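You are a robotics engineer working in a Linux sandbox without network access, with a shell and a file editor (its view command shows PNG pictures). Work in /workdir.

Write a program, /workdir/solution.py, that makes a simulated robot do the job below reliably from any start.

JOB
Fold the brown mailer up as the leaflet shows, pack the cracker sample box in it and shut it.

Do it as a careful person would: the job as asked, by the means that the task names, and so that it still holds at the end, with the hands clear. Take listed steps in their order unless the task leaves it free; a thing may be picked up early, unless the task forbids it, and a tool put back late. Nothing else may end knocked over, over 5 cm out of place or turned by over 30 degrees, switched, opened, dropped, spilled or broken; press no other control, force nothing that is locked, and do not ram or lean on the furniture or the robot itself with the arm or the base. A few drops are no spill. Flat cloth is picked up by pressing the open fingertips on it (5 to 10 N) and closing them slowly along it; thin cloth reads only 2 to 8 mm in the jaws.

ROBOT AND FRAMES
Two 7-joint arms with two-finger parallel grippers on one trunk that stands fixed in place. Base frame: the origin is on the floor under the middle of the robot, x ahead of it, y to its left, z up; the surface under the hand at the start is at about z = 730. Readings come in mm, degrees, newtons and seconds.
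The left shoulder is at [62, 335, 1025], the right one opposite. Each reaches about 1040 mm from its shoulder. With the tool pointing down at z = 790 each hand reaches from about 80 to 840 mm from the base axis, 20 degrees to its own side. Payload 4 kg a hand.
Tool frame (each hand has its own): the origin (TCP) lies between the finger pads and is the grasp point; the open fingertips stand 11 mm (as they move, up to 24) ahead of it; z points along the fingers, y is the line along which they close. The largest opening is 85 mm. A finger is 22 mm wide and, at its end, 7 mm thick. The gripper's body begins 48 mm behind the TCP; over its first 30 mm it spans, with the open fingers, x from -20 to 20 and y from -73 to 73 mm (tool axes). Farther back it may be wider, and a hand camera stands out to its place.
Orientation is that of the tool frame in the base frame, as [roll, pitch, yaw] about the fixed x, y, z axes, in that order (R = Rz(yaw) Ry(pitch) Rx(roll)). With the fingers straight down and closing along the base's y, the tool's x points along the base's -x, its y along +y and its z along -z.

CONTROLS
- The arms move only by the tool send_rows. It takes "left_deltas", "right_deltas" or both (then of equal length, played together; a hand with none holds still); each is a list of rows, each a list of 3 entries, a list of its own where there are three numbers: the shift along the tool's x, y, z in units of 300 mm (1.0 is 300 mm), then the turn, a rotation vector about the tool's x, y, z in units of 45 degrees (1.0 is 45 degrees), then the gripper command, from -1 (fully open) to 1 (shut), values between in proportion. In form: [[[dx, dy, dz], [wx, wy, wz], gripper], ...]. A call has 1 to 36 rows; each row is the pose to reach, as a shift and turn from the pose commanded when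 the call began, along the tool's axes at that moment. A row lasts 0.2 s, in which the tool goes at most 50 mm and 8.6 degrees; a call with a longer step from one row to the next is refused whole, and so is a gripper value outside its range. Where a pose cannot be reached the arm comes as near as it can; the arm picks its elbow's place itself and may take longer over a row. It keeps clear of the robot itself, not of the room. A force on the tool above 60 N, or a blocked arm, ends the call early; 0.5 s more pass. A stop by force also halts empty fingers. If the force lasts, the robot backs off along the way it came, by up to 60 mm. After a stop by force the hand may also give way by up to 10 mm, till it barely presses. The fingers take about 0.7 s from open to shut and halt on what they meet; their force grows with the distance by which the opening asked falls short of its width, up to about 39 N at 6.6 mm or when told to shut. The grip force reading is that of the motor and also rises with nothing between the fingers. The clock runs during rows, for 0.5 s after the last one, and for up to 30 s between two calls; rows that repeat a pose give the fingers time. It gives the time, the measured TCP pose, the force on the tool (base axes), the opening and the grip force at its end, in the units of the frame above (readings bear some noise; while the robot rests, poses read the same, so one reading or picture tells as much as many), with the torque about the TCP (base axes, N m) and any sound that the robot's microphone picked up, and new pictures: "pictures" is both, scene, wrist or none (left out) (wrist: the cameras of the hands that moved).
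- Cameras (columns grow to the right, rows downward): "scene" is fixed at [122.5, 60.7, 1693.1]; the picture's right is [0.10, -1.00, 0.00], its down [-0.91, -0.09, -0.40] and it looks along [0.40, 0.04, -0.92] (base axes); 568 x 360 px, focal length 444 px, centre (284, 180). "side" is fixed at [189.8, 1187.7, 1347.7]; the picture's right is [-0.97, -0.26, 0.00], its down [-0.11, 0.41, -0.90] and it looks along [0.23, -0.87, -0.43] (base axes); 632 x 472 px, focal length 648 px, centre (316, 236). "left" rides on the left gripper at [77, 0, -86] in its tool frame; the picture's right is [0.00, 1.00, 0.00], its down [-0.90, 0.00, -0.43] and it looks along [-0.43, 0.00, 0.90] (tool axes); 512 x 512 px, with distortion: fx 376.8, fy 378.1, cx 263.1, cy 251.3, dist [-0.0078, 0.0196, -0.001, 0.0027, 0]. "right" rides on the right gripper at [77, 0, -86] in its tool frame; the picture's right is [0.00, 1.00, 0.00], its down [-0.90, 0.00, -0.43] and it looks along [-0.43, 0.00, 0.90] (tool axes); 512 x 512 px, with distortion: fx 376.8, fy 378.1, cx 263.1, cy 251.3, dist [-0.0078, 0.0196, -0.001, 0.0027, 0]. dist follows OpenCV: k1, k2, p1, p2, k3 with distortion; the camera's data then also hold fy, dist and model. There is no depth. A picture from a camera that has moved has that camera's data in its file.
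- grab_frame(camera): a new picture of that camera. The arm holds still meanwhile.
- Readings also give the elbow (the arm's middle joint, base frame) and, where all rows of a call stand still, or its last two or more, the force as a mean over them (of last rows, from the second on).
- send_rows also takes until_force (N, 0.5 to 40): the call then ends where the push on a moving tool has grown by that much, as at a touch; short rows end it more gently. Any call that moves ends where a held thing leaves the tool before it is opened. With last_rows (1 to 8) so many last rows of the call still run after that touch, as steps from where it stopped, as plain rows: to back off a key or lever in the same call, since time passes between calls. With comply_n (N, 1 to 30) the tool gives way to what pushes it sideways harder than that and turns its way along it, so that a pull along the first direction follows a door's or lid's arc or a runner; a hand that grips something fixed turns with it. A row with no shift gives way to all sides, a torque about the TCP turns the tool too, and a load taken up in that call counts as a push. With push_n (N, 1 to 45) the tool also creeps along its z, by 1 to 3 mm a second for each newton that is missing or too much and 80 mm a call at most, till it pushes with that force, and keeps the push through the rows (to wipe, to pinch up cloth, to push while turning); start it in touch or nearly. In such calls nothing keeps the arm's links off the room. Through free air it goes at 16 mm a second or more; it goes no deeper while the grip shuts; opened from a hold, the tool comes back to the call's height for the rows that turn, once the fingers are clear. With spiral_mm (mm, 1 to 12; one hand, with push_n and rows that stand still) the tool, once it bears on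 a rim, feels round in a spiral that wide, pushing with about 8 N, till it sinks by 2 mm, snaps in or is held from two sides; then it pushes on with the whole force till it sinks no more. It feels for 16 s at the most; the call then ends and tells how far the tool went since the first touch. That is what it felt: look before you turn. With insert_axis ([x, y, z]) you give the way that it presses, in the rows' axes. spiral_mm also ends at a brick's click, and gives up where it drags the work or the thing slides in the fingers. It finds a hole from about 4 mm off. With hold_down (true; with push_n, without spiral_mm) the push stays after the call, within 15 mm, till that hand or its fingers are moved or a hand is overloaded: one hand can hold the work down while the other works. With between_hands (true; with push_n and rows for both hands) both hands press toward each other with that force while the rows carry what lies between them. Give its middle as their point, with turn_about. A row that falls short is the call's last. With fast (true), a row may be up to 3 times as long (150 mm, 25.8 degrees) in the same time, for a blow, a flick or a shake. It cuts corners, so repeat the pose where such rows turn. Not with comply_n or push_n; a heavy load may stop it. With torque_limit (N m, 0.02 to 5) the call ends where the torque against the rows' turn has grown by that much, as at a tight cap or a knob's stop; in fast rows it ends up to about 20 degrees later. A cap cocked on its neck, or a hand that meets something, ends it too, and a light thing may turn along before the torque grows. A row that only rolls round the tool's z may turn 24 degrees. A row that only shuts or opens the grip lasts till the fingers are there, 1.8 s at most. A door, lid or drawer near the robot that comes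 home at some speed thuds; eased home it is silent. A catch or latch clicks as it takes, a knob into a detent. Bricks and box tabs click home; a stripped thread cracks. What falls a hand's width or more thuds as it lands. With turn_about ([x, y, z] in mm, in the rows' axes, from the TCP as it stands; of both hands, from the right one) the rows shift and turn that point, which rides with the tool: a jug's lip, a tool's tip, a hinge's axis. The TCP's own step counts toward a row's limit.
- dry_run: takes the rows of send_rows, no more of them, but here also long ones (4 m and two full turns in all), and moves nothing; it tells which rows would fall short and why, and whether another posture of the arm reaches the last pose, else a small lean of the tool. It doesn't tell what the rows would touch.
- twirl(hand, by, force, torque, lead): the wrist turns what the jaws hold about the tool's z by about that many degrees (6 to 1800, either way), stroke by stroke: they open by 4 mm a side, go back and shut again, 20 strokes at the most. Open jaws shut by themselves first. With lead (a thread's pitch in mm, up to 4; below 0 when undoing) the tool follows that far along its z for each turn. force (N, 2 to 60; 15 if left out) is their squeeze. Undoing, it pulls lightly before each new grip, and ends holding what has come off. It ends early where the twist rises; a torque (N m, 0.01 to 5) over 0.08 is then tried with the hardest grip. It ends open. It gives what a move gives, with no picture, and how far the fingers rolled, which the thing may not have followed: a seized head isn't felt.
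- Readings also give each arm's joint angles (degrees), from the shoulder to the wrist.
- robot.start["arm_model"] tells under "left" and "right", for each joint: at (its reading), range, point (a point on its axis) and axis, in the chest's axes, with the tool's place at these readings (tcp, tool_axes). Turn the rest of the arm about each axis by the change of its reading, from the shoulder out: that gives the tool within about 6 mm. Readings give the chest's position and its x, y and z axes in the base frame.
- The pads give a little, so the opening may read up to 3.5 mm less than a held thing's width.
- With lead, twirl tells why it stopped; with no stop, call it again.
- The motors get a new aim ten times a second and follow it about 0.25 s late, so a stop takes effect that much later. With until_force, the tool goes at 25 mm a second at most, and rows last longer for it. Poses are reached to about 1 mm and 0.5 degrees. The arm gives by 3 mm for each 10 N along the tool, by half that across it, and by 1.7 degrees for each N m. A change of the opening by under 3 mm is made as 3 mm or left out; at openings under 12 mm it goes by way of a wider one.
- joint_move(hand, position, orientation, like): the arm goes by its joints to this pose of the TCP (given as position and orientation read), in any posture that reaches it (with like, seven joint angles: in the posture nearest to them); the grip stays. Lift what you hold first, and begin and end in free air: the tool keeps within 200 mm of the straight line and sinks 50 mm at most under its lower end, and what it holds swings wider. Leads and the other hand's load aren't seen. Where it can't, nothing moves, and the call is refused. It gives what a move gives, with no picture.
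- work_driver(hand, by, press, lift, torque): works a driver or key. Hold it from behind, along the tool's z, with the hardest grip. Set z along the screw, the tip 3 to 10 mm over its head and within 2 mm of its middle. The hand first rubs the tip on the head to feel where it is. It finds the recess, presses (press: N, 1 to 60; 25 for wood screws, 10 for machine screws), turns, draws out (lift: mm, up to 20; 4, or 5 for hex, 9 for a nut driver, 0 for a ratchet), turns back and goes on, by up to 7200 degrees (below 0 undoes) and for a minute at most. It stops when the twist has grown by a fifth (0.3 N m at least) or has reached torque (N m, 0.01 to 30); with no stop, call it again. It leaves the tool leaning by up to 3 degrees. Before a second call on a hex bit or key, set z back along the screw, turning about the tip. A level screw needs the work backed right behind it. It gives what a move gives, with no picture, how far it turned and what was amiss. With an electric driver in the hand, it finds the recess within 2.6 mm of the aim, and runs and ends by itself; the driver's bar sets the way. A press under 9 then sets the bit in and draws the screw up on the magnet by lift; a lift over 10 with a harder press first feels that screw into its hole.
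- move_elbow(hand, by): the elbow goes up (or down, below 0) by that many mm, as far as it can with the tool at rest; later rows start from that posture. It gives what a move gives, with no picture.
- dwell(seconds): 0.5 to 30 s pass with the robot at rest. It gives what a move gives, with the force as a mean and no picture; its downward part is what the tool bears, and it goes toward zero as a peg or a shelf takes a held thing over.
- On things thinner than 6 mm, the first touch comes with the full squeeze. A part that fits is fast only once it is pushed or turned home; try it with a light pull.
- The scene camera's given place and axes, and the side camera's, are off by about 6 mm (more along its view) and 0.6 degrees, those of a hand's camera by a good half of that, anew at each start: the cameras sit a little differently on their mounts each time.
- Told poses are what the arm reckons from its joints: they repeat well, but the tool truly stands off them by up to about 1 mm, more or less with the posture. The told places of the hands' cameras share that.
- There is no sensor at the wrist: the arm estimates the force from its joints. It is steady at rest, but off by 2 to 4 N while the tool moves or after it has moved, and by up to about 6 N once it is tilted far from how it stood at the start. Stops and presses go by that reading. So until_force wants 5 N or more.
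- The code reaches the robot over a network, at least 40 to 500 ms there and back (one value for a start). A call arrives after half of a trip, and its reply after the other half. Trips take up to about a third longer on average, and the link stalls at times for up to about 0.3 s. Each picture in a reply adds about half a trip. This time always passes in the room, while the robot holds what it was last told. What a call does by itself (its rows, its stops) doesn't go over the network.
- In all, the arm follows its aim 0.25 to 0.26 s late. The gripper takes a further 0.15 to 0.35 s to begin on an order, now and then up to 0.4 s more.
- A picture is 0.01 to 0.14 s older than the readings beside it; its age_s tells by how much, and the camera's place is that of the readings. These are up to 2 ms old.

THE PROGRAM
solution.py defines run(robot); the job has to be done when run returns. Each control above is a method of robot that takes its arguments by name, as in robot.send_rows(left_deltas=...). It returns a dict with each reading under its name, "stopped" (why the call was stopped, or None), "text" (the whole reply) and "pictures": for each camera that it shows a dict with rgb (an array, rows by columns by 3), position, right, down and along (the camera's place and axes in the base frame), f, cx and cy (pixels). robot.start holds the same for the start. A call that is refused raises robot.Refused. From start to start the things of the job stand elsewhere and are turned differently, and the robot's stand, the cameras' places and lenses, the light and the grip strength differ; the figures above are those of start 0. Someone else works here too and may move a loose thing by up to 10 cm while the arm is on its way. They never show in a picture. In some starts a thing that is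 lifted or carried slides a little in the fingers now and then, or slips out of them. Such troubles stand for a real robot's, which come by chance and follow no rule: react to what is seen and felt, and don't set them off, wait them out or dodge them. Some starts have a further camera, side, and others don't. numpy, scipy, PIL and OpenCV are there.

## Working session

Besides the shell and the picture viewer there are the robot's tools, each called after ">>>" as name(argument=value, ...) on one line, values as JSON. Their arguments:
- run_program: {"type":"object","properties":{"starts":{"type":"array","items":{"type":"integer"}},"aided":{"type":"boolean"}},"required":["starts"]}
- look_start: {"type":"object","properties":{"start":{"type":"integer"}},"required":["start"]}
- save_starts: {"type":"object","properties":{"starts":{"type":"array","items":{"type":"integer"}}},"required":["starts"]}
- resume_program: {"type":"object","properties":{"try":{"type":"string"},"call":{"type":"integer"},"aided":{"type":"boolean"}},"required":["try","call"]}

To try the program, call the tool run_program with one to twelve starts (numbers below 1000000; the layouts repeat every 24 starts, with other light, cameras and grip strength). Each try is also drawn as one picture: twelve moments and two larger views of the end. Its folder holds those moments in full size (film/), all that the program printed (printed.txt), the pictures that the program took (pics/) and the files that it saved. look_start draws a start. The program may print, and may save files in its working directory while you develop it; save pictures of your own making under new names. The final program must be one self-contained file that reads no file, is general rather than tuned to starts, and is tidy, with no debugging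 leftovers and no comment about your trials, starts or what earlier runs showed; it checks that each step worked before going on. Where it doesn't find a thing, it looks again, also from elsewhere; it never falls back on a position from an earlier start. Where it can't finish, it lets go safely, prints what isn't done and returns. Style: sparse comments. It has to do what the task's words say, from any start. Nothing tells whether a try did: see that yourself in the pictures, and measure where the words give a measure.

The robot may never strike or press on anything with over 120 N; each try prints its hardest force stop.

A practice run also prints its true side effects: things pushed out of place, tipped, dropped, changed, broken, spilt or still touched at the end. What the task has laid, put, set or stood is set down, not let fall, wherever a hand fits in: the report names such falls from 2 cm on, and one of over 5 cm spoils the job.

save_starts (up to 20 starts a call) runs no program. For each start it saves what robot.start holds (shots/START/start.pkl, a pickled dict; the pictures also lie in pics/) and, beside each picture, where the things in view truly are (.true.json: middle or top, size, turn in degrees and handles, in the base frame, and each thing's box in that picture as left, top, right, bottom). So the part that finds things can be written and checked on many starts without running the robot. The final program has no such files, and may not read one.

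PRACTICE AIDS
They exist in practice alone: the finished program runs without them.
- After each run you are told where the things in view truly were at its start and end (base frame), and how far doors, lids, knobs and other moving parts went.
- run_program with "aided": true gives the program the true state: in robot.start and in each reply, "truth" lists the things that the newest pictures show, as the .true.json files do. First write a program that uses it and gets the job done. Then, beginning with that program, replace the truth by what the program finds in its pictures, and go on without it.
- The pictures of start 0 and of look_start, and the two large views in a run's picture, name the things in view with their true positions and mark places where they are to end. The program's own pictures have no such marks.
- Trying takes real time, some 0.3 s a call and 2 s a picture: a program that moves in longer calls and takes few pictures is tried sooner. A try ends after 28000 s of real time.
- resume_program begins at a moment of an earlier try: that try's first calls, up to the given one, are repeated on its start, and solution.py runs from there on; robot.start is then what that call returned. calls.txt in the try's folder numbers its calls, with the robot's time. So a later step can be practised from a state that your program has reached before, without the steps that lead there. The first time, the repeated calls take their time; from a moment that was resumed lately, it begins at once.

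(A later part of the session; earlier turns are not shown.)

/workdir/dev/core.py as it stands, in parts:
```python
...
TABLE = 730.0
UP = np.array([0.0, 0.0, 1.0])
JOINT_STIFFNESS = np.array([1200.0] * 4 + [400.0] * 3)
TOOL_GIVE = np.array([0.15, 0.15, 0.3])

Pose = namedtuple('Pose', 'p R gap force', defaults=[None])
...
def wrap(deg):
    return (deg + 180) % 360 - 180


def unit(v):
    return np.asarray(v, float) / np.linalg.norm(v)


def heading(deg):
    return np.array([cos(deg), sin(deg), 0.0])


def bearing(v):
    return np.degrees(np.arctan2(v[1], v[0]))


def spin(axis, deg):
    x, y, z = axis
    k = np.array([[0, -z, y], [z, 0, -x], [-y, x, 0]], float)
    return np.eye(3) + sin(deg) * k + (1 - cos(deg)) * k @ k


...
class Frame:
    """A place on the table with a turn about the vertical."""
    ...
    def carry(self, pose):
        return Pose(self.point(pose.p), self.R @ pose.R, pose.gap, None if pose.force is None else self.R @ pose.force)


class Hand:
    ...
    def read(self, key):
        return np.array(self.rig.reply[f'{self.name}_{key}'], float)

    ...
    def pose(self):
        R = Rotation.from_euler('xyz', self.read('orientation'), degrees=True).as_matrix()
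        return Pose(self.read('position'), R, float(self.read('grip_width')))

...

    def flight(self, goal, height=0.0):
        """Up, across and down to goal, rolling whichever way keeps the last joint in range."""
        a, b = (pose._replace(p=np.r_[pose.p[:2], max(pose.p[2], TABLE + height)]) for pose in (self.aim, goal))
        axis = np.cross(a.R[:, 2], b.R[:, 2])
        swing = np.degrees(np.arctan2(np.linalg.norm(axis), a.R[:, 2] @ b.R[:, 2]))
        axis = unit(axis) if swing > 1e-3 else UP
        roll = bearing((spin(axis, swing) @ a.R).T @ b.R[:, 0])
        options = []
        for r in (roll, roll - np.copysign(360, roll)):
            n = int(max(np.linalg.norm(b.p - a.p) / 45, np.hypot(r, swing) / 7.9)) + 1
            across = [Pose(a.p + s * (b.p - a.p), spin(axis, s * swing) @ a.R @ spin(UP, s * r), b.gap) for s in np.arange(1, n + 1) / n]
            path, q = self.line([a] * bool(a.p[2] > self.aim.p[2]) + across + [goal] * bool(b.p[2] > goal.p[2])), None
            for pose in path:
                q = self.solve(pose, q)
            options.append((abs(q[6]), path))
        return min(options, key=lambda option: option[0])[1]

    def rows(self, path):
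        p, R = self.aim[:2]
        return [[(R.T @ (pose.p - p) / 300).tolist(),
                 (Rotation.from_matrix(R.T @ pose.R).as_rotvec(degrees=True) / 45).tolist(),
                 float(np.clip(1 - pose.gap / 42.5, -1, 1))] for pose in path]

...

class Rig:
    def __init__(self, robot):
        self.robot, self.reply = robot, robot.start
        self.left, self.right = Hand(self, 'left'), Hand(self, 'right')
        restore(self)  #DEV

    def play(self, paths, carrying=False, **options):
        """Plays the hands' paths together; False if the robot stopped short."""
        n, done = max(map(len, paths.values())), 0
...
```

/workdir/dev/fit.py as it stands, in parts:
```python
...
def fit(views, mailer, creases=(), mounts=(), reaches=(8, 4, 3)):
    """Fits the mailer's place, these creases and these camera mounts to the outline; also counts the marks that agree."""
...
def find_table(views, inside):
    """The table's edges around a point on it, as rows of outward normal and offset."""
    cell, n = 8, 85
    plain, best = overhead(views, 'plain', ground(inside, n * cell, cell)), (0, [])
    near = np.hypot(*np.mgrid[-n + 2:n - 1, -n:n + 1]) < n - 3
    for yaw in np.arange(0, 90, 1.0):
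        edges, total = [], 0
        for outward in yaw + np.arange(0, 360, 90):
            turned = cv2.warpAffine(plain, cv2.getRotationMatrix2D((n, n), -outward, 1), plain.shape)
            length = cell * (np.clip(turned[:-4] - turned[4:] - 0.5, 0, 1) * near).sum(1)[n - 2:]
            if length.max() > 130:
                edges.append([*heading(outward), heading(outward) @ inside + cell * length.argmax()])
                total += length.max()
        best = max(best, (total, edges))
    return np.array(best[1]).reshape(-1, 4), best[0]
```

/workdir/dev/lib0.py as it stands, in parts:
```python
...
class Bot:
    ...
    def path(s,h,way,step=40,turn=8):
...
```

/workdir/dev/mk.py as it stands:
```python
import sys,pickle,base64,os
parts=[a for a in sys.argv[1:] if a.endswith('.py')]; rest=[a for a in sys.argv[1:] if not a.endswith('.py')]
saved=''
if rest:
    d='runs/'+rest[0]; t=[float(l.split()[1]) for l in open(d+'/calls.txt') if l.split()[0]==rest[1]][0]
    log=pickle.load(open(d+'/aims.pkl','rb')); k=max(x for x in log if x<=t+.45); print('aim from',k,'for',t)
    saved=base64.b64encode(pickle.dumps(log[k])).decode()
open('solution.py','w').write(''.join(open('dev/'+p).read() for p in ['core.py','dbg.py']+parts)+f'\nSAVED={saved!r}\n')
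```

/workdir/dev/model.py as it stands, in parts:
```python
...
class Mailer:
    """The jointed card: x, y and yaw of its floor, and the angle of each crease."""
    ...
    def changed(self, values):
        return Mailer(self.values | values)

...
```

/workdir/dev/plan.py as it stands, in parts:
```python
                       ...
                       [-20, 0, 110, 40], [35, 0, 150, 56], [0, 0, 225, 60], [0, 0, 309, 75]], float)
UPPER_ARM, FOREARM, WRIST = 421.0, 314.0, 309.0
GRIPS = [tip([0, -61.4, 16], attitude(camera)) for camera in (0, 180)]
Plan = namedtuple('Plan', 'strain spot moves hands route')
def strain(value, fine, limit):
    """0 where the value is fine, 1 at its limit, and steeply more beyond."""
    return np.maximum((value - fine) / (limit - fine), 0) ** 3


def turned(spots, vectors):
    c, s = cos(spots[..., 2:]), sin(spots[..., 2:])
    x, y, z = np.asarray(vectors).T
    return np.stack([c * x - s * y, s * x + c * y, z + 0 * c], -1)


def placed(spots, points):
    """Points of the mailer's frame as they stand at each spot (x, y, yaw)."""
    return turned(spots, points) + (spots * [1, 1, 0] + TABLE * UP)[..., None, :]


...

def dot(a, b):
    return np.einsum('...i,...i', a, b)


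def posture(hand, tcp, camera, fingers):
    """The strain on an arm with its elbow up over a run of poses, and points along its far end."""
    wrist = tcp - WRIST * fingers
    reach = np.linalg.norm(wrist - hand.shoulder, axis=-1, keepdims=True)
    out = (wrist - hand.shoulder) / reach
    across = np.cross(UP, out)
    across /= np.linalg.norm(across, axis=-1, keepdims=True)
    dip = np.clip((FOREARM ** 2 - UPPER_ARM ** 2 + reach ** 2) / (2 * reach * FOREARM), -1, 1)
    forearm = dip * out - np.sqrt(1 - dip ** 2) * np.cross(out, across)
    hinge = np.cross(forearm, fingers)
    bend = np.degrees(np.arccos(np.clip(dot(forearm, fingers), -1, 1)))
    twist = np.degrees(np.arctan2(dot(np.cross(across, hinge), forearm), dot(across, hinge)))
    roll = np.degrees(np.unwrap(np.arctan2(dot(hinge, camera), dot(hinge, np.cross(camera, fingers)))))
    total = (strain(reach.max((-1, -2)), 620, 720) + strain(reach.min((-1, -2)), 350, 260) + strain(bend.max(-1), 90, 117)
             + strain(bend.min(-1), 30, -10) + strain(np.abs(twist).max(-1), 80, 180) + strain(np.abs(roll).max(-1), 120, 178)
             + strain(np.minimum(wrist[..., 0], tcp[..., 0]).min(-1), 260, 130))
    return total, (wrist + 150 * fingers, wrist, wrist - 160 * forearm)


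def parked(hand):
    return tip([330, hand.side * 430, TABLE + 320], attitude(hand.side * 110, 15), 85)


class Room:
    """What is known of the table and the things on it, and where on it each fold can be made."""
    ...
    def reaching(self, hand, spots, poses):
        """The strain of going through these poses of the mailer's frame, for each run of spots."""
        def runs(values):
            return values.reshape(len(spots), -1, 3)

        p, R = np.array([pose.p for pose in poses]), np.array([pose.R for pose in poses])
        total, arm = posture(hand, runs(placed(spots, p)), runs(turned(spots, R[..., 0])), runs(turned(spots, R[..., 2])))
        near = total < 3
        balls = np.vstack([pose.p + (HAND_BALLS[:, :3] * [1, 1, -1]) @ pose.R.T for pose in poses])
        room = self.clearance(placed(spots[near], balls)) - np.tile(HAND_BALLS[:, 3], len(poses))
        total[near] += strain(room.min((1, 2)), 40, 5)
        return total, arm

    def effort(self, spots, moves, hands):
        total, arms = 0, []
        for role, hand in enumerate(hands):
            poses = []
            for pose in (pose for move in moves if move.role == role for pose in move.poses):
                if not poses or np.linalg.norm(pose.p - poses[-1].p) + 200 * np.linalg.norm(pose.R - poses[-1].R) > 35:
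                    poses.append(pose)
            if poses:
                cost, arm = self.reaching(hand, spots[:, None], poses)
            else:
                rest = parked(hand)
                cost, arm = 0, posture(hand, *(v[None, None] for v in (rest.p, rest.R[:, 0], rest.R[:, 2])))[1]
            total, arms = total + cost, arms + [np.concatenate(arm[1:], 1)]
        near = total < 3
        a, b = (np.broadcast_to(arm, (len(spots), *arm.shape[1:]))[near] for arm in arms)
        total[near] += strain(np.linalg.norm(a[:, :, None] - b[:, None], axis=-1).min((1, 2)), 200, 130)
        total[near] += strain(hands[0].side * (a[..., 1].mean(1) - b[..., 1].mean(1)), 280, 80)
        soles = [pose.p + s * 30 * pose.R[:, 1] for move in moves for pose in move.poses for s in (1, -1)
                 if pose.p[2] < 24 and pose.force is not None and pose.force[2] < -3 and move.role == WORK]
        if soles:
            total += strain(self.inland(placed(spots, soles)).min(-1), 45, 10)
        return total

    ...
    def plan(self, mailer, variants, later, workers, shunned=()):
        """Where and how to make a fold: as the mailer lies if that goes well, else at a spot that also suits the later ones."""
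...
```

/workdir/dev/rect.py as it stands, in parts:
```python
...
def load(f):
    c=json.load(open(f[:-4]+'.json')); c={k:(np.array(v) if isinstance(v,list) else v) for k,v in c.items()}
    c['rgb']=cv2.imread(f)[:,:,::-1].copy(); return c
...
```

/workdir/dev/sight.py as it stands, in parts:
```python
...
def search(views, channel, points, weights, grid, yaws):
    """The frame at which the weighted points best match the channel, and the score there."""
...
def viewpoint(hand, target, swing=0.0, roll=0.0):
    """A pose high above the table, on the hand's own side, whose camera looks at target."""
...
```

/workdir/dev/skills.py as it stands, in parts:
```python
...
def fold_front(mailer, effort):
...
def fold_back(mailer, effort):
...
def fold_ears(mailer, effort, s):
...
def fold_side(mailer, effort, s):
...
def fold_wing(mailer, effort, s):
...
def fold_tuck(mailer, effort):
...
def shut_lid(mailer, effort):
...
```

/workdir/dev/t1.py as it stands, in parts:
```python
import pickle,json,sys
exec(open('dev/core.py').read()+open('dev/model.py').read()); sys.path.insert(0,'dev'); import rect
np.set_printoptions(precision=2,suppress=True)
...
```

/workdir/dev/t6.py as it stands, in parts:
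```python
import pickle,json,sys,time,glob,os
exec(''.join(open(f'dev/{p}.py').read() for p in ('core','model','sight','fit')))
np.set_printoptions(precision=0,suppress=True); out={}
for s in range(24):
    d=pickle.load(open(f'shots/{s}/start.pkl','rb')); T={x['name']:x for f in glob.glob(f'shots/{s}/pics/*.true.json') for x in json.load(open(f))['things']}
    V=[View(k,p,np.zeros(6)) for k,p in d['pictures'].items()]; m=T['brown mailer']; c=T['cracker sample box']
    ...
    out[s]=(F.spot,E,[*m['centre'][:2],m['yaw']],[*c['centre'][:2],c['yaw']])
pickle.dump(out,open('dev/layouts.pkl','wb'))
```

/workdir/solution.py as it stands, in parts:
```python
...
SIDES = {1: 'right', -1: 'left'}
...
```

```bash
cd /workdir && cat > dev/t7.py <<'EOF'
import pickle,json,sys,time,glob,os
from functools import partial
SAVED=''
exec(''.join(open(f'dev/{p}.py').read() for p in ('core','dbg','model','sight','fit','skills','plan')))
np.set_printoptions(precision=0,suppress=True); LAY=pickle.load(open('dev/layouts.pkl','rb'))
def side(s): return {f'{s} outer':90,f'{s} top':86,f'{s} inner':94,f'{s} front ear':90,f'{s} back ear':90,'front':88,'back':88}
ST=[('F',fold_front,{'front':82}),('B',fold_back,{'back':82,'lid':-31})]+[('e',partial(fold_ears,s=s),{f'{n} front ear':82,f'{n} back ear':82}) for s,n in SIDES.items()]+[('s',partial(fold_side,s=s),side(n)) for s,n in SIDES.items()]+[('p',lay_in,{})]+[('w',partial(fold_wing,s=s),{f'{n} wing':95}) for s,n in SIDES.items()]+[('t',fold_tuck,{'tuck':56}),('L',shut_lid,{})]
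class Rb: pass
for s in map(int,sys.argv[1:]):
    r=Rb(); r.start=pickle.load(open(f'shots/{s}/start.pkl','rb')); rig=Rig(r); F,E,m,c=LAY[s]; F=Frame(*F); E=np.array([e for e in E if -110<wrap(bearing(e)-F.yaw)<20])
    room=Room((rig.left,rig.right),E,F,Frame(*c) if not os.environ.get('NOC') else None); M=Mailer(dict(zip(('x','y','yaw'),m))); out=[]; t=time.time()
    for i,(n,f,after) in enumerate(ST):
        later=[];N=M.changed(after)
        for _,g,a in ST[i+1:i+6]: later.append(list(g(N,1))); N=N.changed(a)
        P=room.plan(M,list(f(M,1)),later,room.hands)
        out.append((f'>{len(P.route)}{P.spot}'.replace('.','') if P.route else '')+f'{n}{P.hands[0].name[0]}{P.strain:.1f}')
        M=M.changed(after|dict(zip(('x','y','yaw'),P.spot)))
        if n=='p': room.crackers=None
    print(s,re.sub(' +',' ',' '.join(out)),f'{time.time()-t:.0f}s',flush=True)
EOF
python3 dev/t7.py $(seq 0 11) > /tmp/a & python3 dev/t7.py $(seq 12 23) > /tmp/b; wait; cat /tmp/a /tmp/b
```

```text
0 Fr0.0 >1[490 150 10]Bl0.2 >1[460 180 90]el0.2 er0.0 >1[ 610 270 -100]sr0.4 >1[610 300 20]sr0.8 pl0.0 >1[460 0 -90]wr0.2 wl0.0 >1[ 520 450 -130]tr0.4 >1[ 430 180 -180]Lr0.2 6s
1 Fl0.4 >1[580 150 0]Bl0.2 >1[610 0 -90]er0.2 el0.0 >1[ 640 240 -100]sr0.4 >1[610 300 20]sr0.8 pl0.0 >1[460 90 -90]wr0.2 wl0.1 >1[ 550 360 -130]tr0.5 >1[ 490 150 -180]Lr0.2 5s
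2 Fr1.3 >1[580 90 0]Bl0.2 >1[520 210 100]el0.2 >1[550 210 70]er0.2 >1[490 360 -90]sr0.4 >1[610 300 20]sr0.9 pl0.0 >1[ 520 60 -100]wr0.2 >1[490 60 -80]wl0.2 >1[ 520 420 -130]tr0.4 >1[520 210 0]Ll0.2 7s
3 Fr0.5 >1[520 180 0]Bl0.2 >1[370 330 90]el0.2 er0.0 >1[520 360 -90]sr0.4 >1[610 300 20]sr0.8 pl0.0 >1[ 460 120 -100]wr0.2 >1[460 90 -80]wl0.2 >1[ 460 480 -120]tr0.3 >1[460 270 10]Ll0.2 8s
4 Fl0.9 >1[580 90 0]Bl0.2 >1[550 60 100]el0.2 >1[550 180 70]er0.2 >1[ 610 270 -100]sr0.4 >1[640 270 20]sr1.5 pl0.0 >1[460 30 -90]wr0.2 wl0.0 >1[ 580 330 -130]tr0.5 >1[ 490 120 -170]Lr0.2 6s
5 Fl0.1 >1[580 -90 160]Br1.6 >1[610 -90 120]el0.2 >1[ 520 -90 -110]el0.2 >1[ 760 90 -100]sr2.9 >2[ 700 -180 -70]sl1.0 pr0.1 >1[ 610 0 -130]wr0.5 >1[520 -90 -80]wl0.2 >1[ 580 -210 70]tl6.6 >1[ 490 -120 -10]Ll0.2 5s
6 Fr2.2 >1[460 180 0]Bl0.2 >1[460 150 90]el0.2 er0.0 >1[490 360 -90]sr0.4 >1[580 300 20]sr1.1 pl0.0 >1[460 30 -90]wr0.2 wl0.1 >1[ 460 480 -120]tr0.4 >1[430 270 10]Ll0.2 6s
7 Fl0.3 >1[ 550 -120 -20]Bl1.0 >1[640 30 -90]er0.7 el0.0 >1[ 730 120 -110]sr1.6 >1[ 370 -180 100]sr1.9 pl0.0 >1[ 460 -270 -130]wr0.2 >1[ 460 -120 -80]wl0.2 >1[ 580 -210 70]tl6.7 >1[ 490 -120 -10]Ll0.2 6s
8 Fl1.0 >1[670 0 170]Br1.6 >1[640 -30 -90]er0.3 el0.0 >1[580 -60 -90]sr3.1 >1[ 640 -240 -80]sl0.4 pr0.0 >1[ 430 -300 -120]wr0.2 >1[ 460 -150 -90]wl0.2 >1[ 430 -420 -60]tl1.2 >1[ 430 -180 -10]Ll0.2 5s
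9 Fr2.6 >1[ 550 -150 -20]Bl1.5 >1[550 -90 120]el0.8 >1[610 0 70]er0.3 >2[ 760 90 -100]sr3.2 >2[ 670 -210 -80]sl1.0 pr0.0 >1[ 520 -30 -120]wr0.3 >1[520 -60 -80]wl0.2 >1[ 550 -270 70]tl6.3 >1[ 460 -150 -10]Ll0.2 7s
10 Fr2.8 >1[580 120 0]Bl0.2 >1[580 90 110]el0.2 >1[610 210 60]er0.2 >1[ 610 270 -100]sr0.4 >1[610 300 20]sr1.4 pl0.0 >1[460 0 -90]wr0.2 wl0.0 >1[ 580 330 -130]tr0.5 >1[ 490 120 -170]Lr0.2 5s
11 Fr1.9 >1[610 150 0]Bl0.8 >1[550 150 110]el0.2 >1[580 180 -90]el0.2 >1[ 640 240 -100]sr0.4 >1[610 300 20]sr0.8 pl0.0 >1[460 60 -90]wr0.2 wl0.1 >1[ 580 330 -130]tr0.5 >1[ 490 150 -170]Lr0.2 5s
12 Fl0.2 >1[670 90 0]Bl1.2 >1[ 640 270 -110]er0.4 >1[ 490 120 -130]el0.5 >1[ 700 180 -100]sr0.9 >1[ 580 120 -100]sl2.4 pl0.0 >1[460 0 -90]wr0.2 wl0.0 >1[ 610 300 -130]tr1.3 >1[ 550 90 -180]Lr0.2 5s
13 Fr1.5 >2[640 30 170]Br0.9 >2[580 -90 110]el0.3 >1[ 610 -30 -100]el0.2 >1[580 -30 -90]sr2.8 >1[ 640 -240 -80]sl0.5 pr0.0 >1[ 580 0 -120]wr0.2 >1[520 -60 -80]wl0.2 >1[ 670 -240 -40]tl5.6 >1[ 520 -120 0]Ll0.2 6s
14 Fl0.5 >1[610 120 0]Bl0.4 >1[ 580 300 -130]er0.2 >1[ 550 240 -100]el0.2 >1[ 670 210 -100]sr0.6 >1[640 270 20]sr1.4 pl0.0 >1[460 60 -90]wr0.2 wl0.1 >1[ 580 330 -130]tr0.5 >1[ 490 120 -170]Lr0.2 5s
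15 Fr0.2 >1[580 0 -10]Bl0.8 >1[580 60 110]el0.2 >1[610 120 60]er0.2 >1[ 670 210 -100]sr0.5 >1[ 520 0 -110]sl2.1 pl0.0 >1[ 490 30 -110]wr0.2 >1[490 0 -80]wl0.2 >1[ 640 270 -130]tr1.6 >1[ 550 60 -170]Lr0.2 5s
16 Fr1.2 >1[520 150 0]Bl0.2 >1[460 180 90]el0.2 er0.0 >1[490 360 -90]sr0.4 >1[610 300 20]sr0.9 pl0.0 >1[460 30 -90]wr0.2 wl0.0 >1[ 460 480 -120]tr0.4 >1[430 270 10]Ll0.2 6s
17 Fr1.7 >1[460 150 0]Bl0.2 >1[460 180 90]el0.2 er0.0 >1[520 360 -90]sr0.4 >1[580 330 20]sr1.0 pl0.0 >1[460 30 -90]wr0.2 wl0.0 >1[ 460 480 -120]tr0.3 >1[460 270 10]Ll0.2 6s
18 Fl0.0 >1[580 30 -10]Bl0.2 >1[550 60 100]el0.2 >1[610 150 60]er0.2 >1[ 640 240 -100]sr0.4 >1[ 550 90 -100]sl2.1 pl0.0 >1[ 520 60 -110]wr0.2 >1[490 60 -80]wl0.2 >1[ 610 300 -130]tr0.9 >1[ 520 90 -170]Lr0.2 6s
19 Fl0.3 >1[550 60 -10]Bl0.4 >1[580 90 110]el0.2 >1[610 180 60]er0.2 >1[ 640 240 -100]sr0.4 >1[ 580 90 -100]sl2.2 pl0.0 >1[ 460 30 -100]wr0.2 >1[490 30 -80]wl0.2 >1[ 610 300 -130]tr0.8 >1[ 520 90 -170]Lr0.2 5s
20 Fr1.7 >1[610 -30 170]Br0.6 >1[640 -30 -90]er0.2 el0.0 >1[ 550 -90 -100]sr2.6 >1[ 640 -240 -80]sl0.4 pr0.0 >1[ 460 -240 -120]wr0.2 >1[ 460 -150 -90]wl0.2 >1[ 610 -300 130]tl4.6 >1[ 520 -210 -180]Lr0.2 4s
21 Fr1.6 >2[670 30 0]Bl1.4 >1[430 -60 90]el0.4 >1[610 150 -90]el0.2 >1[ 670 240 -100]sr0.7 >1[ 580 90 -100]sl2.2 pl0.0 >1[430 -60 -90]wr0.2 wl0.1 >1[ 640 270 -130]tr1.2 >1[ 550 60 -170]Lr0.2 7s
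22 Fl1.1 >1[580 0 -10]Bl0.2 >1[610 150 -90]er0.3 el0.0 >1[ 670 210 -100]sr0.5 >1[ 520 0 -110]sl2.1 pl0.0 wr0.0 >1[490 0 -80]wl0.2 >1[ 640 270 -130]tr1.2 >1[ 550 60 -170]Lr0.2 4s
23 Fl1.3 >1[640 90 0]Bl0.4 >1[460 60 90]el0.3 >1[640 240 60]er0.5 >1[700 210 -90]sr1.9 >1[640 270 20]sr1.5 pl0.0 >1[460 60 -90]wr0.2 wl0.1 >1[ 610 300 -130]tr0.8 >1[ 520 120 -180]Lr0.2 6s
```

```bash
cd /workdir && cat > dev/s2.py <<'EOF'
def run(robot):
    rig=Rig(robot); hands=(rig.left,rig.right); rng=np.random.default_rng(0); D=[]
    rig.play({h:h.flight(viewpoint(h,np.array([540,40,TABLE])),335) for h in hands}); print([h.read('joint angles') for h in hands])
    M=Mailer(dict(x=0,y=0,yaw=0)); B=M.changed(dict(back=90,lid=-32))
    for name,gen,yaw,w,n in (('front',fold_front(M,1),-90,0,50),('front',fold_front(M,1),-90,1,50),('back',fold_back(M,1),-10,0,40),('ears',fold_ears(M,1,1),-90,1,30),('side+',fold_side(M,1,1),-90,1,90),('side-',fold_side(M,1,-1),-90,0,90),('wing+',fold_wing(B,1,1),-90,1,50),('wing-',fold_wing(B,1,-1),-90,0,50),('tuck',list(fold_tuck(B,1))[:2],-90,1,50),('tuck',list(fold_tuck(B,1))[2:],-90,0,50),('shut',shut_lid(B,1),-20,0,40)):
        V=list(gen)
        for _ in range(n):
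            F=Frame(rng.uniform(400,680),rng.uniform(-180,250),yaw+rng.uniform(-40,40)); moves=V[rng.integers(len(V))]
            for role,h in enumerate((hands[w],hands[1-w])):
                P=[F.carry(p) for m in moves if m.role==role for p in m.poses]; P=[P[i] for i in np.unique(np.linspace(0,len(P)-1,31).round().astype(int))]
                f=h.flight(P[0]); f=[f[i] for i in np.linspace(0,len(f)-1,7).round().astype(int)[1:-1]]
                try: t=robot.dry_run(**{h.name+'_deltas':h.rows(f+P)})['text']
                except robot.Refused as e: t='REFUSED '+str(e)
                D.append((name,role,h.name,F.spot,[(p.p,p.R) for p in P],t))
    pickle.dump(D,open('dry.pkl','wb'))
EOF
python3 dev/mk.py model.py sight.py skills.py s2.py
```

```text
(no output)
```

>>> run_program(starts=[2], aided=true)

```text
start 2: the program ran to its end; ended at 396 s after 1182 calls; force stops 0; side effects: none; picture: runs/046_start2/film.png
truly, at the start (base frame, mm): brown mailer middle [551.0, 104.0, 731.0], turned -44.0 degrees; cracker sample box middle [546.0, -108.0, 744.0], turned -24.0 degrees; brown mailer inside top [553.0, 106.0, 733.0], turned -44.0 degrees; brown mailer left lid wing middle [597.0, 304.0, 731.0], turned to 0.0 degrees (shut 90.0, open 0.0); brown mailer left back ear middle [524.0, 251.0, 731.0], turned to 0.0 degrees (shut 90.0, open 0.0); brown mailer lid middle [672.0, 229.0, 731.0], turned to -0.0 degrees (shut 90.0, open 0.0); brown mailer left outer wall middle [461.0, 191.0, 731.0], turned to 0.0 degrees (shut 90.0, open 0.0); brown mailer left wall top middle [440.0, 212.0, 731.0], turned to 0.0 degrees (shut 90.0, open 0.0); brown mailer back wall middle [612.0, 167.0, 731.0], turned to -0.0 degrees (shut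 90.0, open 0.0); brown mailer left inner wall middle [419.0, 232.0, 731.0], turned to 0.0 degrees (shut 90.0, open 0.0); brown mailer tuck flap middle [730.0, 288.0, 731.0], turned to -0.0 degrees (shut 90.0, open 0.0); brown mailer right front ear middle [578.0, -44.0, 731.0], turned to -0.0 degrees (shut 90.0, open 0.0); brown mailer left front ear middle [403.0, 127.0, 731.0], turned to -0.0 degrees (shut 90.0, open 0.0); brown mailer right lid wing middle [750.0, 156.0, 731.0], turned to 0.0 degrees (shut 90.0, open 0.0); brown mailer front wall middle [489.0, 41.0, 731.0], turned to 0.0 degrees (shut 90.0, open 0.0); brown mailer right inner wall middle [683.0, -25.0, 731.0], turned to 0.0 degrees (shut 90.0, open 0.0)
truly, at the end (base frame, mm): brown mailer middle [551.0, 104.0, 731.0], turned -44.0 degrees; cracker sample box middle [546.0, -108.0, 744.0], turned -24.0 degrees; brown mailer inside top [553.0, 106.0, 733.0], turned -44.0 degrees; brown mailer left back ear middle [524.0, 251.0, 731.0], turned to 0.0 degrees (shut 90.0, open 0.0); brown mailer left wall top middle [440.0, 212.0, 731.0], turned to 0.0 degrees (shut 90.0, open 0.0); brown mailer left outer wall middle [461.0, 191.0, 731.0], turned to 0.0 degrees (shut 90.0, open 0.0); brown mailer left inner wall middle [419.0, 232.0, 731.0], turned to 0.0 degrees (shut 90.0, open 0.0); brown mailer left lid wing middle [597.0, 304.0, 731.0], turned to 0.0 degrees (shut 90.0, open 0.0); brown mailer back wall middle [612.0, 167.0, 731.0], turned to -0.0 degrees (shut 90.0, open 0.0); brown mailer left front ear middle [403.0, 127.0, 731.0], turned to -0.0 degrees (shut 90.0, open 0.0); brown mailer right front ear middle [578.0, -44.0, 731.0], turned to -0.0 degrees (shut 90.0, open 0.0); brown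 mailer lid middle [672.0, 229.0, 731.0], turned to -0.0 degrees (shut 90.0, open 0.0); brown mailer front wall middle [489.0, 41.0, 731.0], turned to 0.0 degrees (shut 90.0, open 0.0); brown mailer right wall top middle [662.0, -4.0, 731.0], turned to 0.0 degrees (shut 90.0, open 0.0); brown mailer right outer wall middle [640.0, 16.0, 731.0], turned to 0.0 degrees (shut 90.0, open 0.0); brown mailer tuck flap middle [730.0, 288.0, 731.0], turned to -0.0 degrees (shut 90.0, open 0.0)
truly, parts that move: brown mailer left lid wing turns from 90 (shut) to 0 (open) degrees: 0 at the start, 0 to 0 on the way, 0 at the end; brown mailer left back ear turns from 90 (shut) to 0 (open) degrees: 0 at the start, 0 to 0 on the way, 0 at the end; brown mailer lid turns from 90 (shut) to 0 (open) degrees: -0 at the start, -0 to -0 on the way, -0 at the end; brown mailer left outer wall turns from 90 (shut) to 0 (open) degrees: 0 at the start, 0 to 0 on the way, 0 at the end; brown mailer left wall top turns from 90 (shut) to 0 (open) degrees: 0 at the start, 0 to 0 on the way, 0 at the end; brown mailer back wall turns from 90 (shut) to 0 (open) degrees: -0 at the start, -0 to -0 on the way, -0 at the end; brown mailer left inner wall turns from 90 (shut) to 0 (open) degrees: 0 at the start, 0 to 0 on the way, 0 at the end; brown mailer tuck flap turns from 90 (shut) to 0 (open) degrees: -0 at the start, -0 to -0 on the way, -0 at the end
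[array([ -5.4,  11.8,  -9.3,  93.8, -10.4,  65.6, -89.2]), array([ 12.1,  12.9,  -2.1,  92.3,  -9.9,  63.9, -99.5])]
```

```bash
cd /workdir && cat > dev/t8.py <<'EOF'
import pickle,collections
SAVED=''
src=''.join(open(f'dev/{p}.py').read() for p in ('core','dbg','model','sight','fit','skills','plan'))
exec(src.replace("return total, (wrist + 150","return total, (reach[0,:,0],bend[0],twist[0],roll[0],wrist[0]),(wrist + 150"))
class Rb: pass
r=Rb(); r.start=pickle.load(open('shots/2/start.pkl','rb')); rig=Rig(r); D=pickle.load(open('runs/046_start2/dry.pkl','rb')); C=collections.defaultdict(collections.Counter); X=[]
for name,role,h,spot,P,t in D:
    p=np.array([a for a,b in P])[None]; R=np.array([b for a,b in P])[None]; tot,(re_,b,tw,ro,w),_=posture(getattr(rig,h),p,R[...,0],R[...,2])
    why='ok' if t.startswith('every') else (re.search(r'\(row \d+: ([^;(]*)',t) or [0,t[:30]])[1]; C[name,role][why]+=1
    X.append((why,re_.max(),re_.min(),b.max(),b.min(),abs(tw).max(),abs(ro).max(),abs(np.unwrap(wrap(tw+ro),period=360)).max(),w[:,0].min()))
for k,v in C.items(): print(k,dict(v))
print([t for *_,t in D if not t.startswith('every')][0])
X=[x for x in X if 'other arm' not in x[0]]; ok=np.array([x[0]=='ok' for x in X]); A=np.array([x[1:] for x in X])
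base=[A[:,0]<700,A[:,1]>270,A[:,2]<110,ok|~ok,ok|~ok,A[:,5]<170,ok|~ok,ok|~ok]
for i,(n,bins) in enumerate((('far',[0,660,690,705,720,735,999]),('near',[0,220,245,270,300,350,999]),('bendmax',[0,90,100,110,117,125,180]),('bendmin',[0,5,10,20,30,180]),('twist',[0,60,90,120,150,181]),('roll',[0,120,140,160,175,190,220,270,999]),('rho',[0,120,140,160,175,190,220,270,999]),('x',[-99,100,150,200,260,999]))):
    m=np.all([b for j,b in enumerate(base) if j!=i and not(i==6 and j==5)],0)
    print(n,' '.join(f'{a}-{b}:{ok[k].sum()}/{k.sum()}' for a,b in zip(bins,bins[1:]) for k in [m&(A[:,i]>=a)&(A[:,i]<b)]))
EOF
python3 dev/t8.py
```

```text
('front', 0) {'ok': 38, 'joint 7 at its end ': 27, 'joint 4 at its end ': 5, 'joint 6, 7 at its end ': 24, 'the arm would meet the other arm': 6}
('front', 1) {'joint 6 at its end ': 26, 'joint 4 at its end ': 3, 'ok': 38, 'joint 7 at its end ': 9, 'the arm would meet the other arm': 14, 'joint 4, 6 at its end ': 2, 'joint 6, 7 at its end ': 7, 'joint 4, 7 at its end ': 1}
('back', 0) {'joint 7 at its end ': 3, 'ok': 20, 'joint 4 at its end ': 10, 'joint 4, 6 at its end ': 1, 'the arm would meet the other arm': 2, 'the arm is stretched': 1, 'joint 6 at its end ': 2, 'joint 6, 7 at its end ': 1}
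('back', 1) {'ok': 36, 'joint 7 at its end ': 3, 'joint 4 at its end ': 1}
('ears', 0) {'ok': 14, 'joint 7 at its end ': 7, 'joint 4, 6 at its end ': 3, 'joint 4 at its end ': 6}
('ears', 1) {'ok': 26, 'joint 6, 7 at its end ': 2, 'joint 7 at its end ': 2}
('side+', 0) {'ok': 68, 'joint 4 at its end ': 22}
('side+', 1) {'ok': 67, 'joint 6, 7 at its end ': 5, 'joint 7 at its end ': 14, 'joint 4 at its end ': 4}
('side-', 0) {'ok': 55, 'joint 4 at its end ': 35}
('side-', 1) {'joint 4 at its end ': 3, 'ok': 60, 'joint 7 at its end ': 20, 'joint 6, 7 at its end ': 7}
('wing+', 0) {'joint 4, 6 at its end ': 7, 'ok': 16, 'joint 6 at its end ': 13, 'the arm would meet the other arm': 2, 'joint 4 at its end ': 10, 'joint 6, 7 at its end ': 1, 'the arm is stretched': 1}
('wing+', 1) {'ok': 39, 'joint 7 at its end ': 6, 'joint 6, 7 at its end ': 5}
('wing-', 0) {'joint 4 at its end ': 11, 'ok': 23, 'joint 6 at its end ': 12, 'joint 4, 6 at its end ': 3, 'the arm is stretched': 1}
('wing-', 1) {'ok': 38, 'joint 7 at its end ': 8, 'joint 4 at its end ': 2, 'joint 6, 7 at its end ': 2}
('tuck', 0) {'joint 7 at its end ': 8, 'joint 6 at its end ': 17, 'ok': 19, 'joint 4 at its end ': 38, 'joint 4, 6 at its end ': 6, 'joint 4, 5 at its end ': 3, 'joint 6, 7 at its end ': 5, "the arm would meet the robot's body": 2, 'joint 5, 7 at its end ': 2}
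('tuck', 1) {'ok': 83, 'joint 7 at its end ': 6, 'joint 4 at its end ': 2, 'joint 6, 7 at its end ': 9}
('shut', 0) {'ok': 24, 'joint 7 at its end ': 2, 'joint 4 at its end ': 8, 'joint 6, 7 at its end ': 5, 'the arm would meet the other arm': 1}
('shut', 1) {'joint 4 at its end ': 5, 'ok': 34, "the arm would meet the robot's body": 1}
right hand would fall short: row 6, 7, 8, 9, 10, 11 (row 6: joint 6 at its end (1 is at the shoulder); short by 6.0 mm and 2.0 degrees; no clear posture reaches the last pose from here; it does with the tool turned by [9.0, -6.0, -11.0] degrees about the base axes)
far 0-660:422/532 660-690:37/53 690-705:8/12 705-720:4/6 720-735:4/7 735-999:4/34
near 0-220:0/8 220-245:1/5 245-270:3/5 270-300:8/9 300-350:26/31 350-999:431/554
bendmax 0-90:442/570 90-100:15/16 100-110:8/8 110-117:1/1 117-125:1/1 125-180:0/0
bendmin 0-5:5/6 5-10:11/21 10-20:45/52 20-30:103/117 30-180:301/398
twist 0-60:251/348 60-90:110/130 90-120:68/72 120-150:32/38 150-181:4/6
roll 0-120:303/336 120-140:82/136 140-160:61/93 160-175:23/37 175-190:54/65 190-220:59/64 220-270:41/49 270-999:4/4
rho 0-120:290/308 120-140:36/49 140-160:44/60 160-175:48/97 175-190:43/75 190-220:33/40 220-270:25/32 270-999:108/123
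x -99-100:0/0 100-150:4/5 150-200:7/9 200-260:4/11 260-999:450/569
```

```bash
cd /workdir && cat >> dev/t8.py <<'EOF'
print('-----')
X=[]
for name,role,h,spot,P,t in D:
    p=np.array([a for a,b in P])[None]; R=np.array([b for a,b in P])[None]; tot,(re_,b,tw,ro,w),_=posture(getattr(rig,h),p,R[...,0],R[...,2])
    m=re.search(r'\(row (\d+): ([^;(]*)',t)
    if m:
        k=int(m[1])-6; X.append((m[2][:11],name,role,k,*([int(v[max(k,0)]) for v in (re_,b,tw,ro,w[:,0],w[:,2])]),re.search(r'short by ([\d.]+) mm and ([\d.]+)',t).groups()))
for key in ('joint 4 at ','joint 6 at ','joint 7 at ','joint 6, 7 '):
    Y=[x for x in X if x[0]==key]; print(key,len(Y),'in flight',sum(x[3]<0 for x in Y)); Y=[x for x in Y if x[3]>=0]; A=np.abs([x[4:10] for x in Y])
    print(np.percentile(A,[0,10,25,50,75,90,100],axis=0).T[:4].astype(int).tolist())
    for x in Y[::len(Y)//5]: print('   ',x[1:])
EOF
python3 dev/t8.py | sed -n '/-----/,$p'
```

```text
-----
joint 4 at  165 in flight 46
[[118, 207, 226, 751, 778, 796, 910], [14, 47, 73, 96, 106, 113, 127], [0, 4, 31, 56, 134, 166, 176], [4, 22, 35, 85, 159, 187, 257]]
    ('front', 1, 0, 743, 103, 43, 101, 766, 1048, ('17.0', '102.0'))
    ('side+', 0, 11, 147, 85, 169, -257, 180, 1001, ('32.0', '18.0'))
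    ('side+', 0, 21, 213, 81, 176, 182, 262, 969, ('11.0', '14.0'))
    ('side-', 0, 21, 229, 75, 172, -175, 275, 969, ('8.0', '9.0'))
    ('wing-', 1, 0, 764, 100, 34, 96, 751, 1082, ('22.0', '108.0'))
    ('shut', 0, 0, 751, 101, 0, -19, 775, 1179, ('13.0', '4.0'))
joint 6 at  70 in flight 53
[[734, 740, 749, 757, 776, 785, 789], [121, 122, 125, 127, 130, 131, 136], [7, 24, 32, 39, 51, 52, 55], [10, 35, 56, 71, 83, 136, 144]]
    ('front', 1, 0, 743, 121, 36, -56, 792, 1048, ('6.0', '2.0'))
    ('front', 1, 0, 747, 136, 7, -10, 763, 1048, ('26.0', '13.0'))
    ('front', 1, 1, 736, 125, 23, -34, 698, 985, ('65.0', '2.0'))
    ('wing+', 0, 0, 780, 133, 44, 83, 835, 1058, ('39.0', '34.0'))
    ('wing+', 0, 0, 750, 125, 50, 73, 804, 1058, ('10.0', '9.0'))
    ('tuck', 0, 0, 785, 129, -52, -70, 826, 1126, ('39.0', '33.0'))
joint 7 at  115 in flight 54
[[357, 448, 501, 558, 638, 675, 709], [24, 41, 49, 58, 71, 82, 100], [2, 32, 40, 48, 58, 66, 82], [55, 105, 115, 123, 134, 159, 225]]
    ('front', 1, 0, 516, 48, 66, 126, 520, 1048, ('12.0', '71.0'))
    ('ears', 0, 0, 357, 24, 60, 145, 397, 1107, ('2.0', '20.0'))
    ('side+', 1, 0, 476, 51, -58, -134, 510, 1059, ('8.0', '47.0'))
    ('side-', 1, 0, 678, 86, 38, 121, 732, 1059, ('8.0', '60.0'))
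    ('wing-', 1, 0, 681, 86, 31, 122, 730, 1082, ('7.0', '53.0'))
    ('tuck', 0, 10, 450, 47, -82, -159, 498, 1110, ('1.0', '35.0'))
joint 6, 7  73 in flight 33
[[323, 460, 501, 544, 580, 635, 729], [38, 54, 62, 68, 74, 83, 127], [1, 28, 32, 39, 47, 50, 66], [91, 120, 127, 136, 140, 145, 232]]
    ('front', 1, 0, 581, 72, 44, 133, 631, 1048, ('5.0', '42.0'))
    ('side+', 1, 0, 501, 62, -44, -140, 543, 1059, ('3.0', '26.0'))
    ('side-', 1, 0, 498, 56, 52, 134, 555, 1059, ('5.0', '42.0'))
    ('wing-', 1, 0, 466, 55, 40, 138, 520, 1082, ('2.0', '18.0'))
    ('tuck', 1, 0, 416, 47, -50, -139, 469, 1082, ('3.0', '23.0'))
```

```bash
cd /workdir && python3 - <<'EOF'
s=open('dev/plan.py').read()
i=s.index('def posture'); j=s.index('def parked')
s=s[:i]+s[j:]
s=s.replace('''def dot(a, b):
    return np.einsum('...i,...i', a, b)


''','').replace("UPPER_ARM, FOREARM, WRIST = 421.0, 314.0, 309.0\n","")
s=s.replace('''        total, arm = posture(hand, runs(placed(spots, p)), runs(turned(spots, R[..., 0])), runs(turned(spots, R[..., 2])))
''','''        wrist, forearm, bend, roll = hand.posture(runs(placed(spots, p)), runs(turned(spots, R[..., 0])), runs(turned(spots, R[..., 2])))
        reach = np.linalg.norm(wrist - hand.shoulder, axis=-1)
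        total = (strain(reach.max(1), 630, 725) + strain(reach.min(1), 350, 250) + strain(bend.max(1), 92, 120)
                 + strain(np.abs(roll).max(1), 115, 180) + strain(wrist[..., 0].min(1), 260, 130))
''').replace("        return total, arm\n","        return total, np.concatenate([wrist, wrist - 160 * forearm], 1)\n")
s=s.replace('''                rest = parked(hand)
                cost, arm = 0, posture(hand, *(v[None, None] for v in (rest.p, rest.R[:, 0], rest.R[:, 2])))[1]
            total, arms = total + cost, arms + [np.concatenate(arm[1:], 1)]''','''                cost, arm = 0, self.reaching(hand, np.zeros((1, 1, 3)), [parked(hand)])[1]
            total, arms = total + cost, arms + [arm]''')
s=s.replace("hand.side * 430, TABLE + 320]","hand.side * 430, 320]")
open('dev/plan.py','w').write(s)

s=open('dev/core.py').read()
s=s.replace("TOOL_GIVE =","UPPER_ARM, FOREARM, WRIST = 421.0, 314.0, 309.0\nTOOL_GIVE =")
s=s.replace("def heading(deg)","def dot(a, b):\n    return np.einsum('...i,...i', a, b)\n\n\ndef heading(deg)")
s=s.replace("return np.asarray(v, float) / np.linalg.norm(v)","return np.asarray(v, float) / np.linalg.norm(v, axis=-1, keepdims=True)")
i=s.index('    def flight'); j=s.index('    def rows')
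s=s[:i]+'''    def posture(self, tcp, camera, fingers):
        """Wrist, forearm direction, wrist bend and wrist roll over runs of poses, with the elbow up."""
        wrist = tcp - WRIST * fingers
        reach = np.linalg.norm(wrist - self.shoulder, axis=-1, keepdims=True)
        out = unit(wrist - self.shoulder)
        across = unit(np.cross(UP, out))
        dip = np.clip((FOREARM ** 2 - UPPER_ARM ** 2 + reach ** 2) / (2 * reach * FOREARM), -1, 1)
        forearm = dip * out - np.sqrt(1 - dip ** 2) * np.cross(out, across)
        hinge = np.cross(forearm, fingers) + 0.25 * across
        twist = np.arctan2(dot(np.cross(across, hinge), forearm), dot(across, hinge))
        roll = np.arctan2(dot(hinge, camera), dot(hinge, np.cross(camera, fingers))) + twist * np.clip(np.abs(twist) - 0.8, 0, 1)
        return wrist, forearm, np.degrees(np.arccos(np.clip(dot(forearm, fingers), -1, 1))), np.unwrap(wrap(np.degrees(roll)), period=360)

    def flights(self, goal, height=0.0):
        """Up, across and down to goal, rolling either way; first the way that leaves the wrist less wound."""
        a, b = (pose._replace(p=np.r_[pose.p[:2], max(pose.p[2], TABLE + height)]) for pose in (self.aim, goal))
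        axis = np.cross(a.R[:, 2], b.R[:, 2])
        swing = np.degrees(np.arctan2(np.linalg.norm(axis), a.R[:, 2] @ b.R[:, 2]))
        axis = unit(axis) if swing > 1e-3 else UP
        roll = bearing((spin(axis, swing) @ a.R).T @ b.R[:, 0])
        options = []
        for r in (roll, roll - np.copysign(360, roll)):
            n = int(max(np.linalg.norm(b.p - a.p) / 45, np.hypot(r, swing) / 7.9)) + 1
            across = [Pose(a.p + s * (b.p - a.p), spin(axis, s * swing) @ a.R @ spin(UP, s * r), b.gap) for s in np.arange(n + 1) / n]
            R = np.array([pose.R for pose in across])
            rolls = self.posture(np.array([pose.p for pose in across]), R[..., 0], R[..., 2])[3]
            wound = rolls[-1] + 360 * round((self.read('joint angles')[[4, 6]].sum() - rolls[0]) / 360)
            options.append((abs(wound), [a] * bool(a.p[2] > self.aim.p[2]) + across[1:] + [goal] * bool(b.p[2] > goal.p[2])))
        return [path for _, path in sorted(options, key=lambda option: option[0])]

    def reaches(self, path):
        sample = [path[i] for i in np.unique(np.linspace(0, len(path) - 1, 36).round().astype(int))]
        try:
            text = self.rig.robot.dry_run(**{f'{self.name}_deltas': self.rows(sample)})['text']
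        except self.rig.robot.Refused:
            return False
        if not text.startswith('every'): print('   dry', text[:230])  #DEV
        return 'fall short' not in text or 'other arm' in text

'''+s[j:]
i=s.index('    def fly'); j=s.index('class Rig')
s=s[:i]+'\n'+s[j:]
open('dev/core.py','w').write(s)
s=open('dev/fit.py').read()
s=s.replace("length.max() > 130","length.max() > 200").replace("return np.array(best[1]).reshape(-1, 4), best[0]","return np.array(best[1]).reshape(-1, 4)")
open('dev/fit.py','w').write(s)
EOF
python3 - <<'EOF'
import pickle,os
os.chdir('/workdir'); SAVED=''
exec(''.join(open(f'dev/{p}.py').read() for p in ('core','dbg')))
class Rb: pass
D=pickle.load(open('runs/045_start6/survey.pkl','rb')); r=Rb(); r.start=D[0]; rig=Rig(r)
for d in D[:3]:
    rig.reply=d
    for h in (rig.left,rig.right): p=h.pose; print(h.read('joint angles'),h.posture(p.p[None],p.R[None,:,0],p.R[None,:,2])[2:])
EOF
cd /workdir; NOC=1 python3 dev/t7.py 0 2 4 5 6 7 8 9 10 11 > /tmp/a & NOC=1 python3 dev/t7.py 13 14 16 17 20 21 23 > /tmp/b; wait; cat /tmp/a /tmp/b
```

```text
[-42.7  43.3 -76.   85.4  42.1  84.  146.3] (array([70.4]), array([177.7]))
[  3.8  22.8 -37.9  82.1  14.   79.9 138. ] (array([78.4]), array([150.1]))
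[-63.8  -2.4 -25.8 109.7 -21.6  76.3 -76.2] (array([75.1]), array([80.2]))
[-30.4  -3.    5.5 110.3 -20.1  75.8 -78.6] (array([75.4]), array([-80.3]))
[ -57.1    3.2  -30.6  106.7  -13.8   85.8 -116. ] (array([85.9]), array([115.6]))
[   1.5    6.9  -35.3  103.5  -18.2   64.9 -174.5] (array([66.]), array([-172.9]))
0 Fr0.0 >1[490 150 10]Bl0.2 >1[ 580 240 -100]er0.2 el0.0 sr0.1 >1[ 490 -60 -100]sl0.2 pl0.0 wr0.0 >1[460 -60 -90]wl0.2 >1[ 550 300 -140]tr0.2 >1[ 460 180 -170]Lr0.2 4s
2 Fr0.1 >1[580 120 0]Bl0.2 >1[610 90 -80]er0.2 el0.0 sr0.1 sl0.0 pl0.0 >1[ 520 60 -100]wr0.2 >1[490 90 -80]wl0.2 >1[ 550 300 -140]tr0.2 >1[ 520 120 -170]Lr0.2 4s
4 Fl0.8 >1[580 90 0]Bl0.2 >1[ 580 240 -100]er0.2 el0.1 sr0.1 >1[ 520 -60 -100]sl0.2 pl0.0 wr0.0 >1[520 -30 -80]wl0.2 >1[ 550 270 -140]tr0.2 >1[ 490 150 -170]Lr0.2 4s
5 Fl0.0 >1[ 460 -180 -30]Bl0.5 >1[640 -30 -90]er0.2 el0.0 >1[ 580 -60 -110]sr0.6 >1[ 520 -180 -110]sl0.2 pr0.0 >1[ 580 -30 -140]wr0.5 >1[550 -60 -80]wl0.2 >1[ 640 -120 -50]tl0.5 >1[550 -90 -10]Ll0.2 4s
6 Fr2.2 >1[430 90 0]Bl0.2 >1[520 270 -90]er0.2 el0.0 sr0.1 >1[ 490 -60 -100]sl0.2 pl0.0 wr0.0 >1[460 -60 -90]wl0.2 >1[ 550 270 -140]tr0.2 >1[ 460 180 -170]Lr0.2 5s
7 Fl0.2 >1[550 -90 160]Br0.2 el0.3 >1[ 550 -30 -100]el0.2 sr0.1 >1[ 520 -120 -100]sl0.2 pr0.0 >1[ 460 -270 -130]wr0.2 >1[ 460 -120 -90]wl0.2 >1[ 430 -300 -70]tl0.4 >1[ 430 -210 -10]Ll0.2 4s
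8 Fl0.1 >1[ 550 -120 160]Br0.2 el0.1 >1[ 610 -60 -100]el0.2 sr0.0 >1[ 520 -180 -110]sl0.2 pr0.0 >1[ 430 -300 -120]wr0.2 >1[ 460 -150 -90]wl0.2 >1[ 460 -300 -70]tl0.2 >1[ 430 -210 -10]Ll0.2 4s
9 Fl2.8 >1[520 -60 170]Br0.2 >1[ 460 -120 90]el0.2 er0.0 >1[ 550 -30 -100]sr0.2 >1[ 520 -180 -110]sl0.2 pr0.0 >1[ 430 -150 -120]wr0.4 >1[ 460 -120 -90]wl0.2 >1[ 640 -150 -50]tl0.4 >1[550 -90 -10]Ll0.2 4s
10 Fr2.6 >1[580 90 0]Bl0.2 >1[ 580 240 -100]er0.2 el0.0 sr0.1 >1[ 490 -30 -100]sl0.2 pl0.0 wr0.0 >1[460 0 -90]wl0.2 >1[ 550 270 -140]tr0.2 >1[ 490 150 -170]Lr0.2 3s
11 Fr1.7 >1[520 90 -10]Bl0.2 >1[ 580 240 -100]er0.2 el0.0 sr0.1 >1[610 120 -80]sl0.2 pl0.0 >1[460 60 -90]wr0.2 wl0.0 >1[ 550 300 -140]tr0.2 >1[ 490 150 -170]Lr0.2 3s
13 Fr0.3 >1[ 550 -120 160]Br0.2 el0.1 >1[ 580 -60 -100]el0.2 sr0.0 >1[ 610 -90 -100]sl0.2 pr0.0 >1[ 460 -240 -130]wr0.3 >1[ 460 -150 -90]wl0.2 >1[ 460 -300 -70]tl0.2 >1[ 430 -210 -10]Ll0.2 4s
14 Fl0.2 >1[550 60 -10]Bl0.2 >1[550 60 -90]er0.2 el0.1 sr0.1 sl0.0 pl0.0 >1[460 60 -90]wr0.2 wl0.0 >1[ 550 270 -140]tr0.2 >1[ 520 120 -170]Lr0.2 3s
16 Fr0.1 >1[550 120 0]Bl0.2 >1[580 30 -90]er0.2 el0.0 sr0.0 sl0.0 pl0.0 >1[460 30 -90]wr0.2 wl0.0 >1[ 550 300 -140]tr0.2 >1[ 460 180 -170]Lr0.2 4s
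17 Fr1.7 >1[430 90 0]Bl0.2 >1[550 60 -90]er0.2 el0.1 sr0.0 sl0.1 pl0.0 >1[460 30 -90]wr0.2 wl0.0 >1[ 550 300 -140]tr0.2 >1[ 460 180 -170]Lr0.2 4s
20 Fl1.9 >1[ 550 -120 160]Br0.2 el0.1 >1[ 580 -60 -100]el0.2 sr0.0 >1[ 430 -210 -110]sl0.2 pr0.0 wr0.0 >1[ 460 -150 -90]wl0.2 >1[ 460 -300 -70]tl0.2 >1[ 430 -210 -10]Ll0.2 3s
21 Fr1.4 >1[ 550 30 -170]Br0.2 >1[580 30 -90]er0.2 el0.0 sr0.0 sl0.0 pl0.0 >1[430 -60 -90]wr0.2 wl0.1 >1[ 550 -240 -40]tl0.4 >1[ 520 -120 -10]Ll0.2 3s
23 Fr3.6 >1[ 520 90 -160]Br0.2 >1[580 30 -90]er0.2 el0.0 sr0.0 sl0.0 pl0.0 >1[460 60 -90]wr0.2 wl0.0 >1[ 580 270 -140]tr0.3 >1[ 520 120 -170]Lr0.2 3s
```

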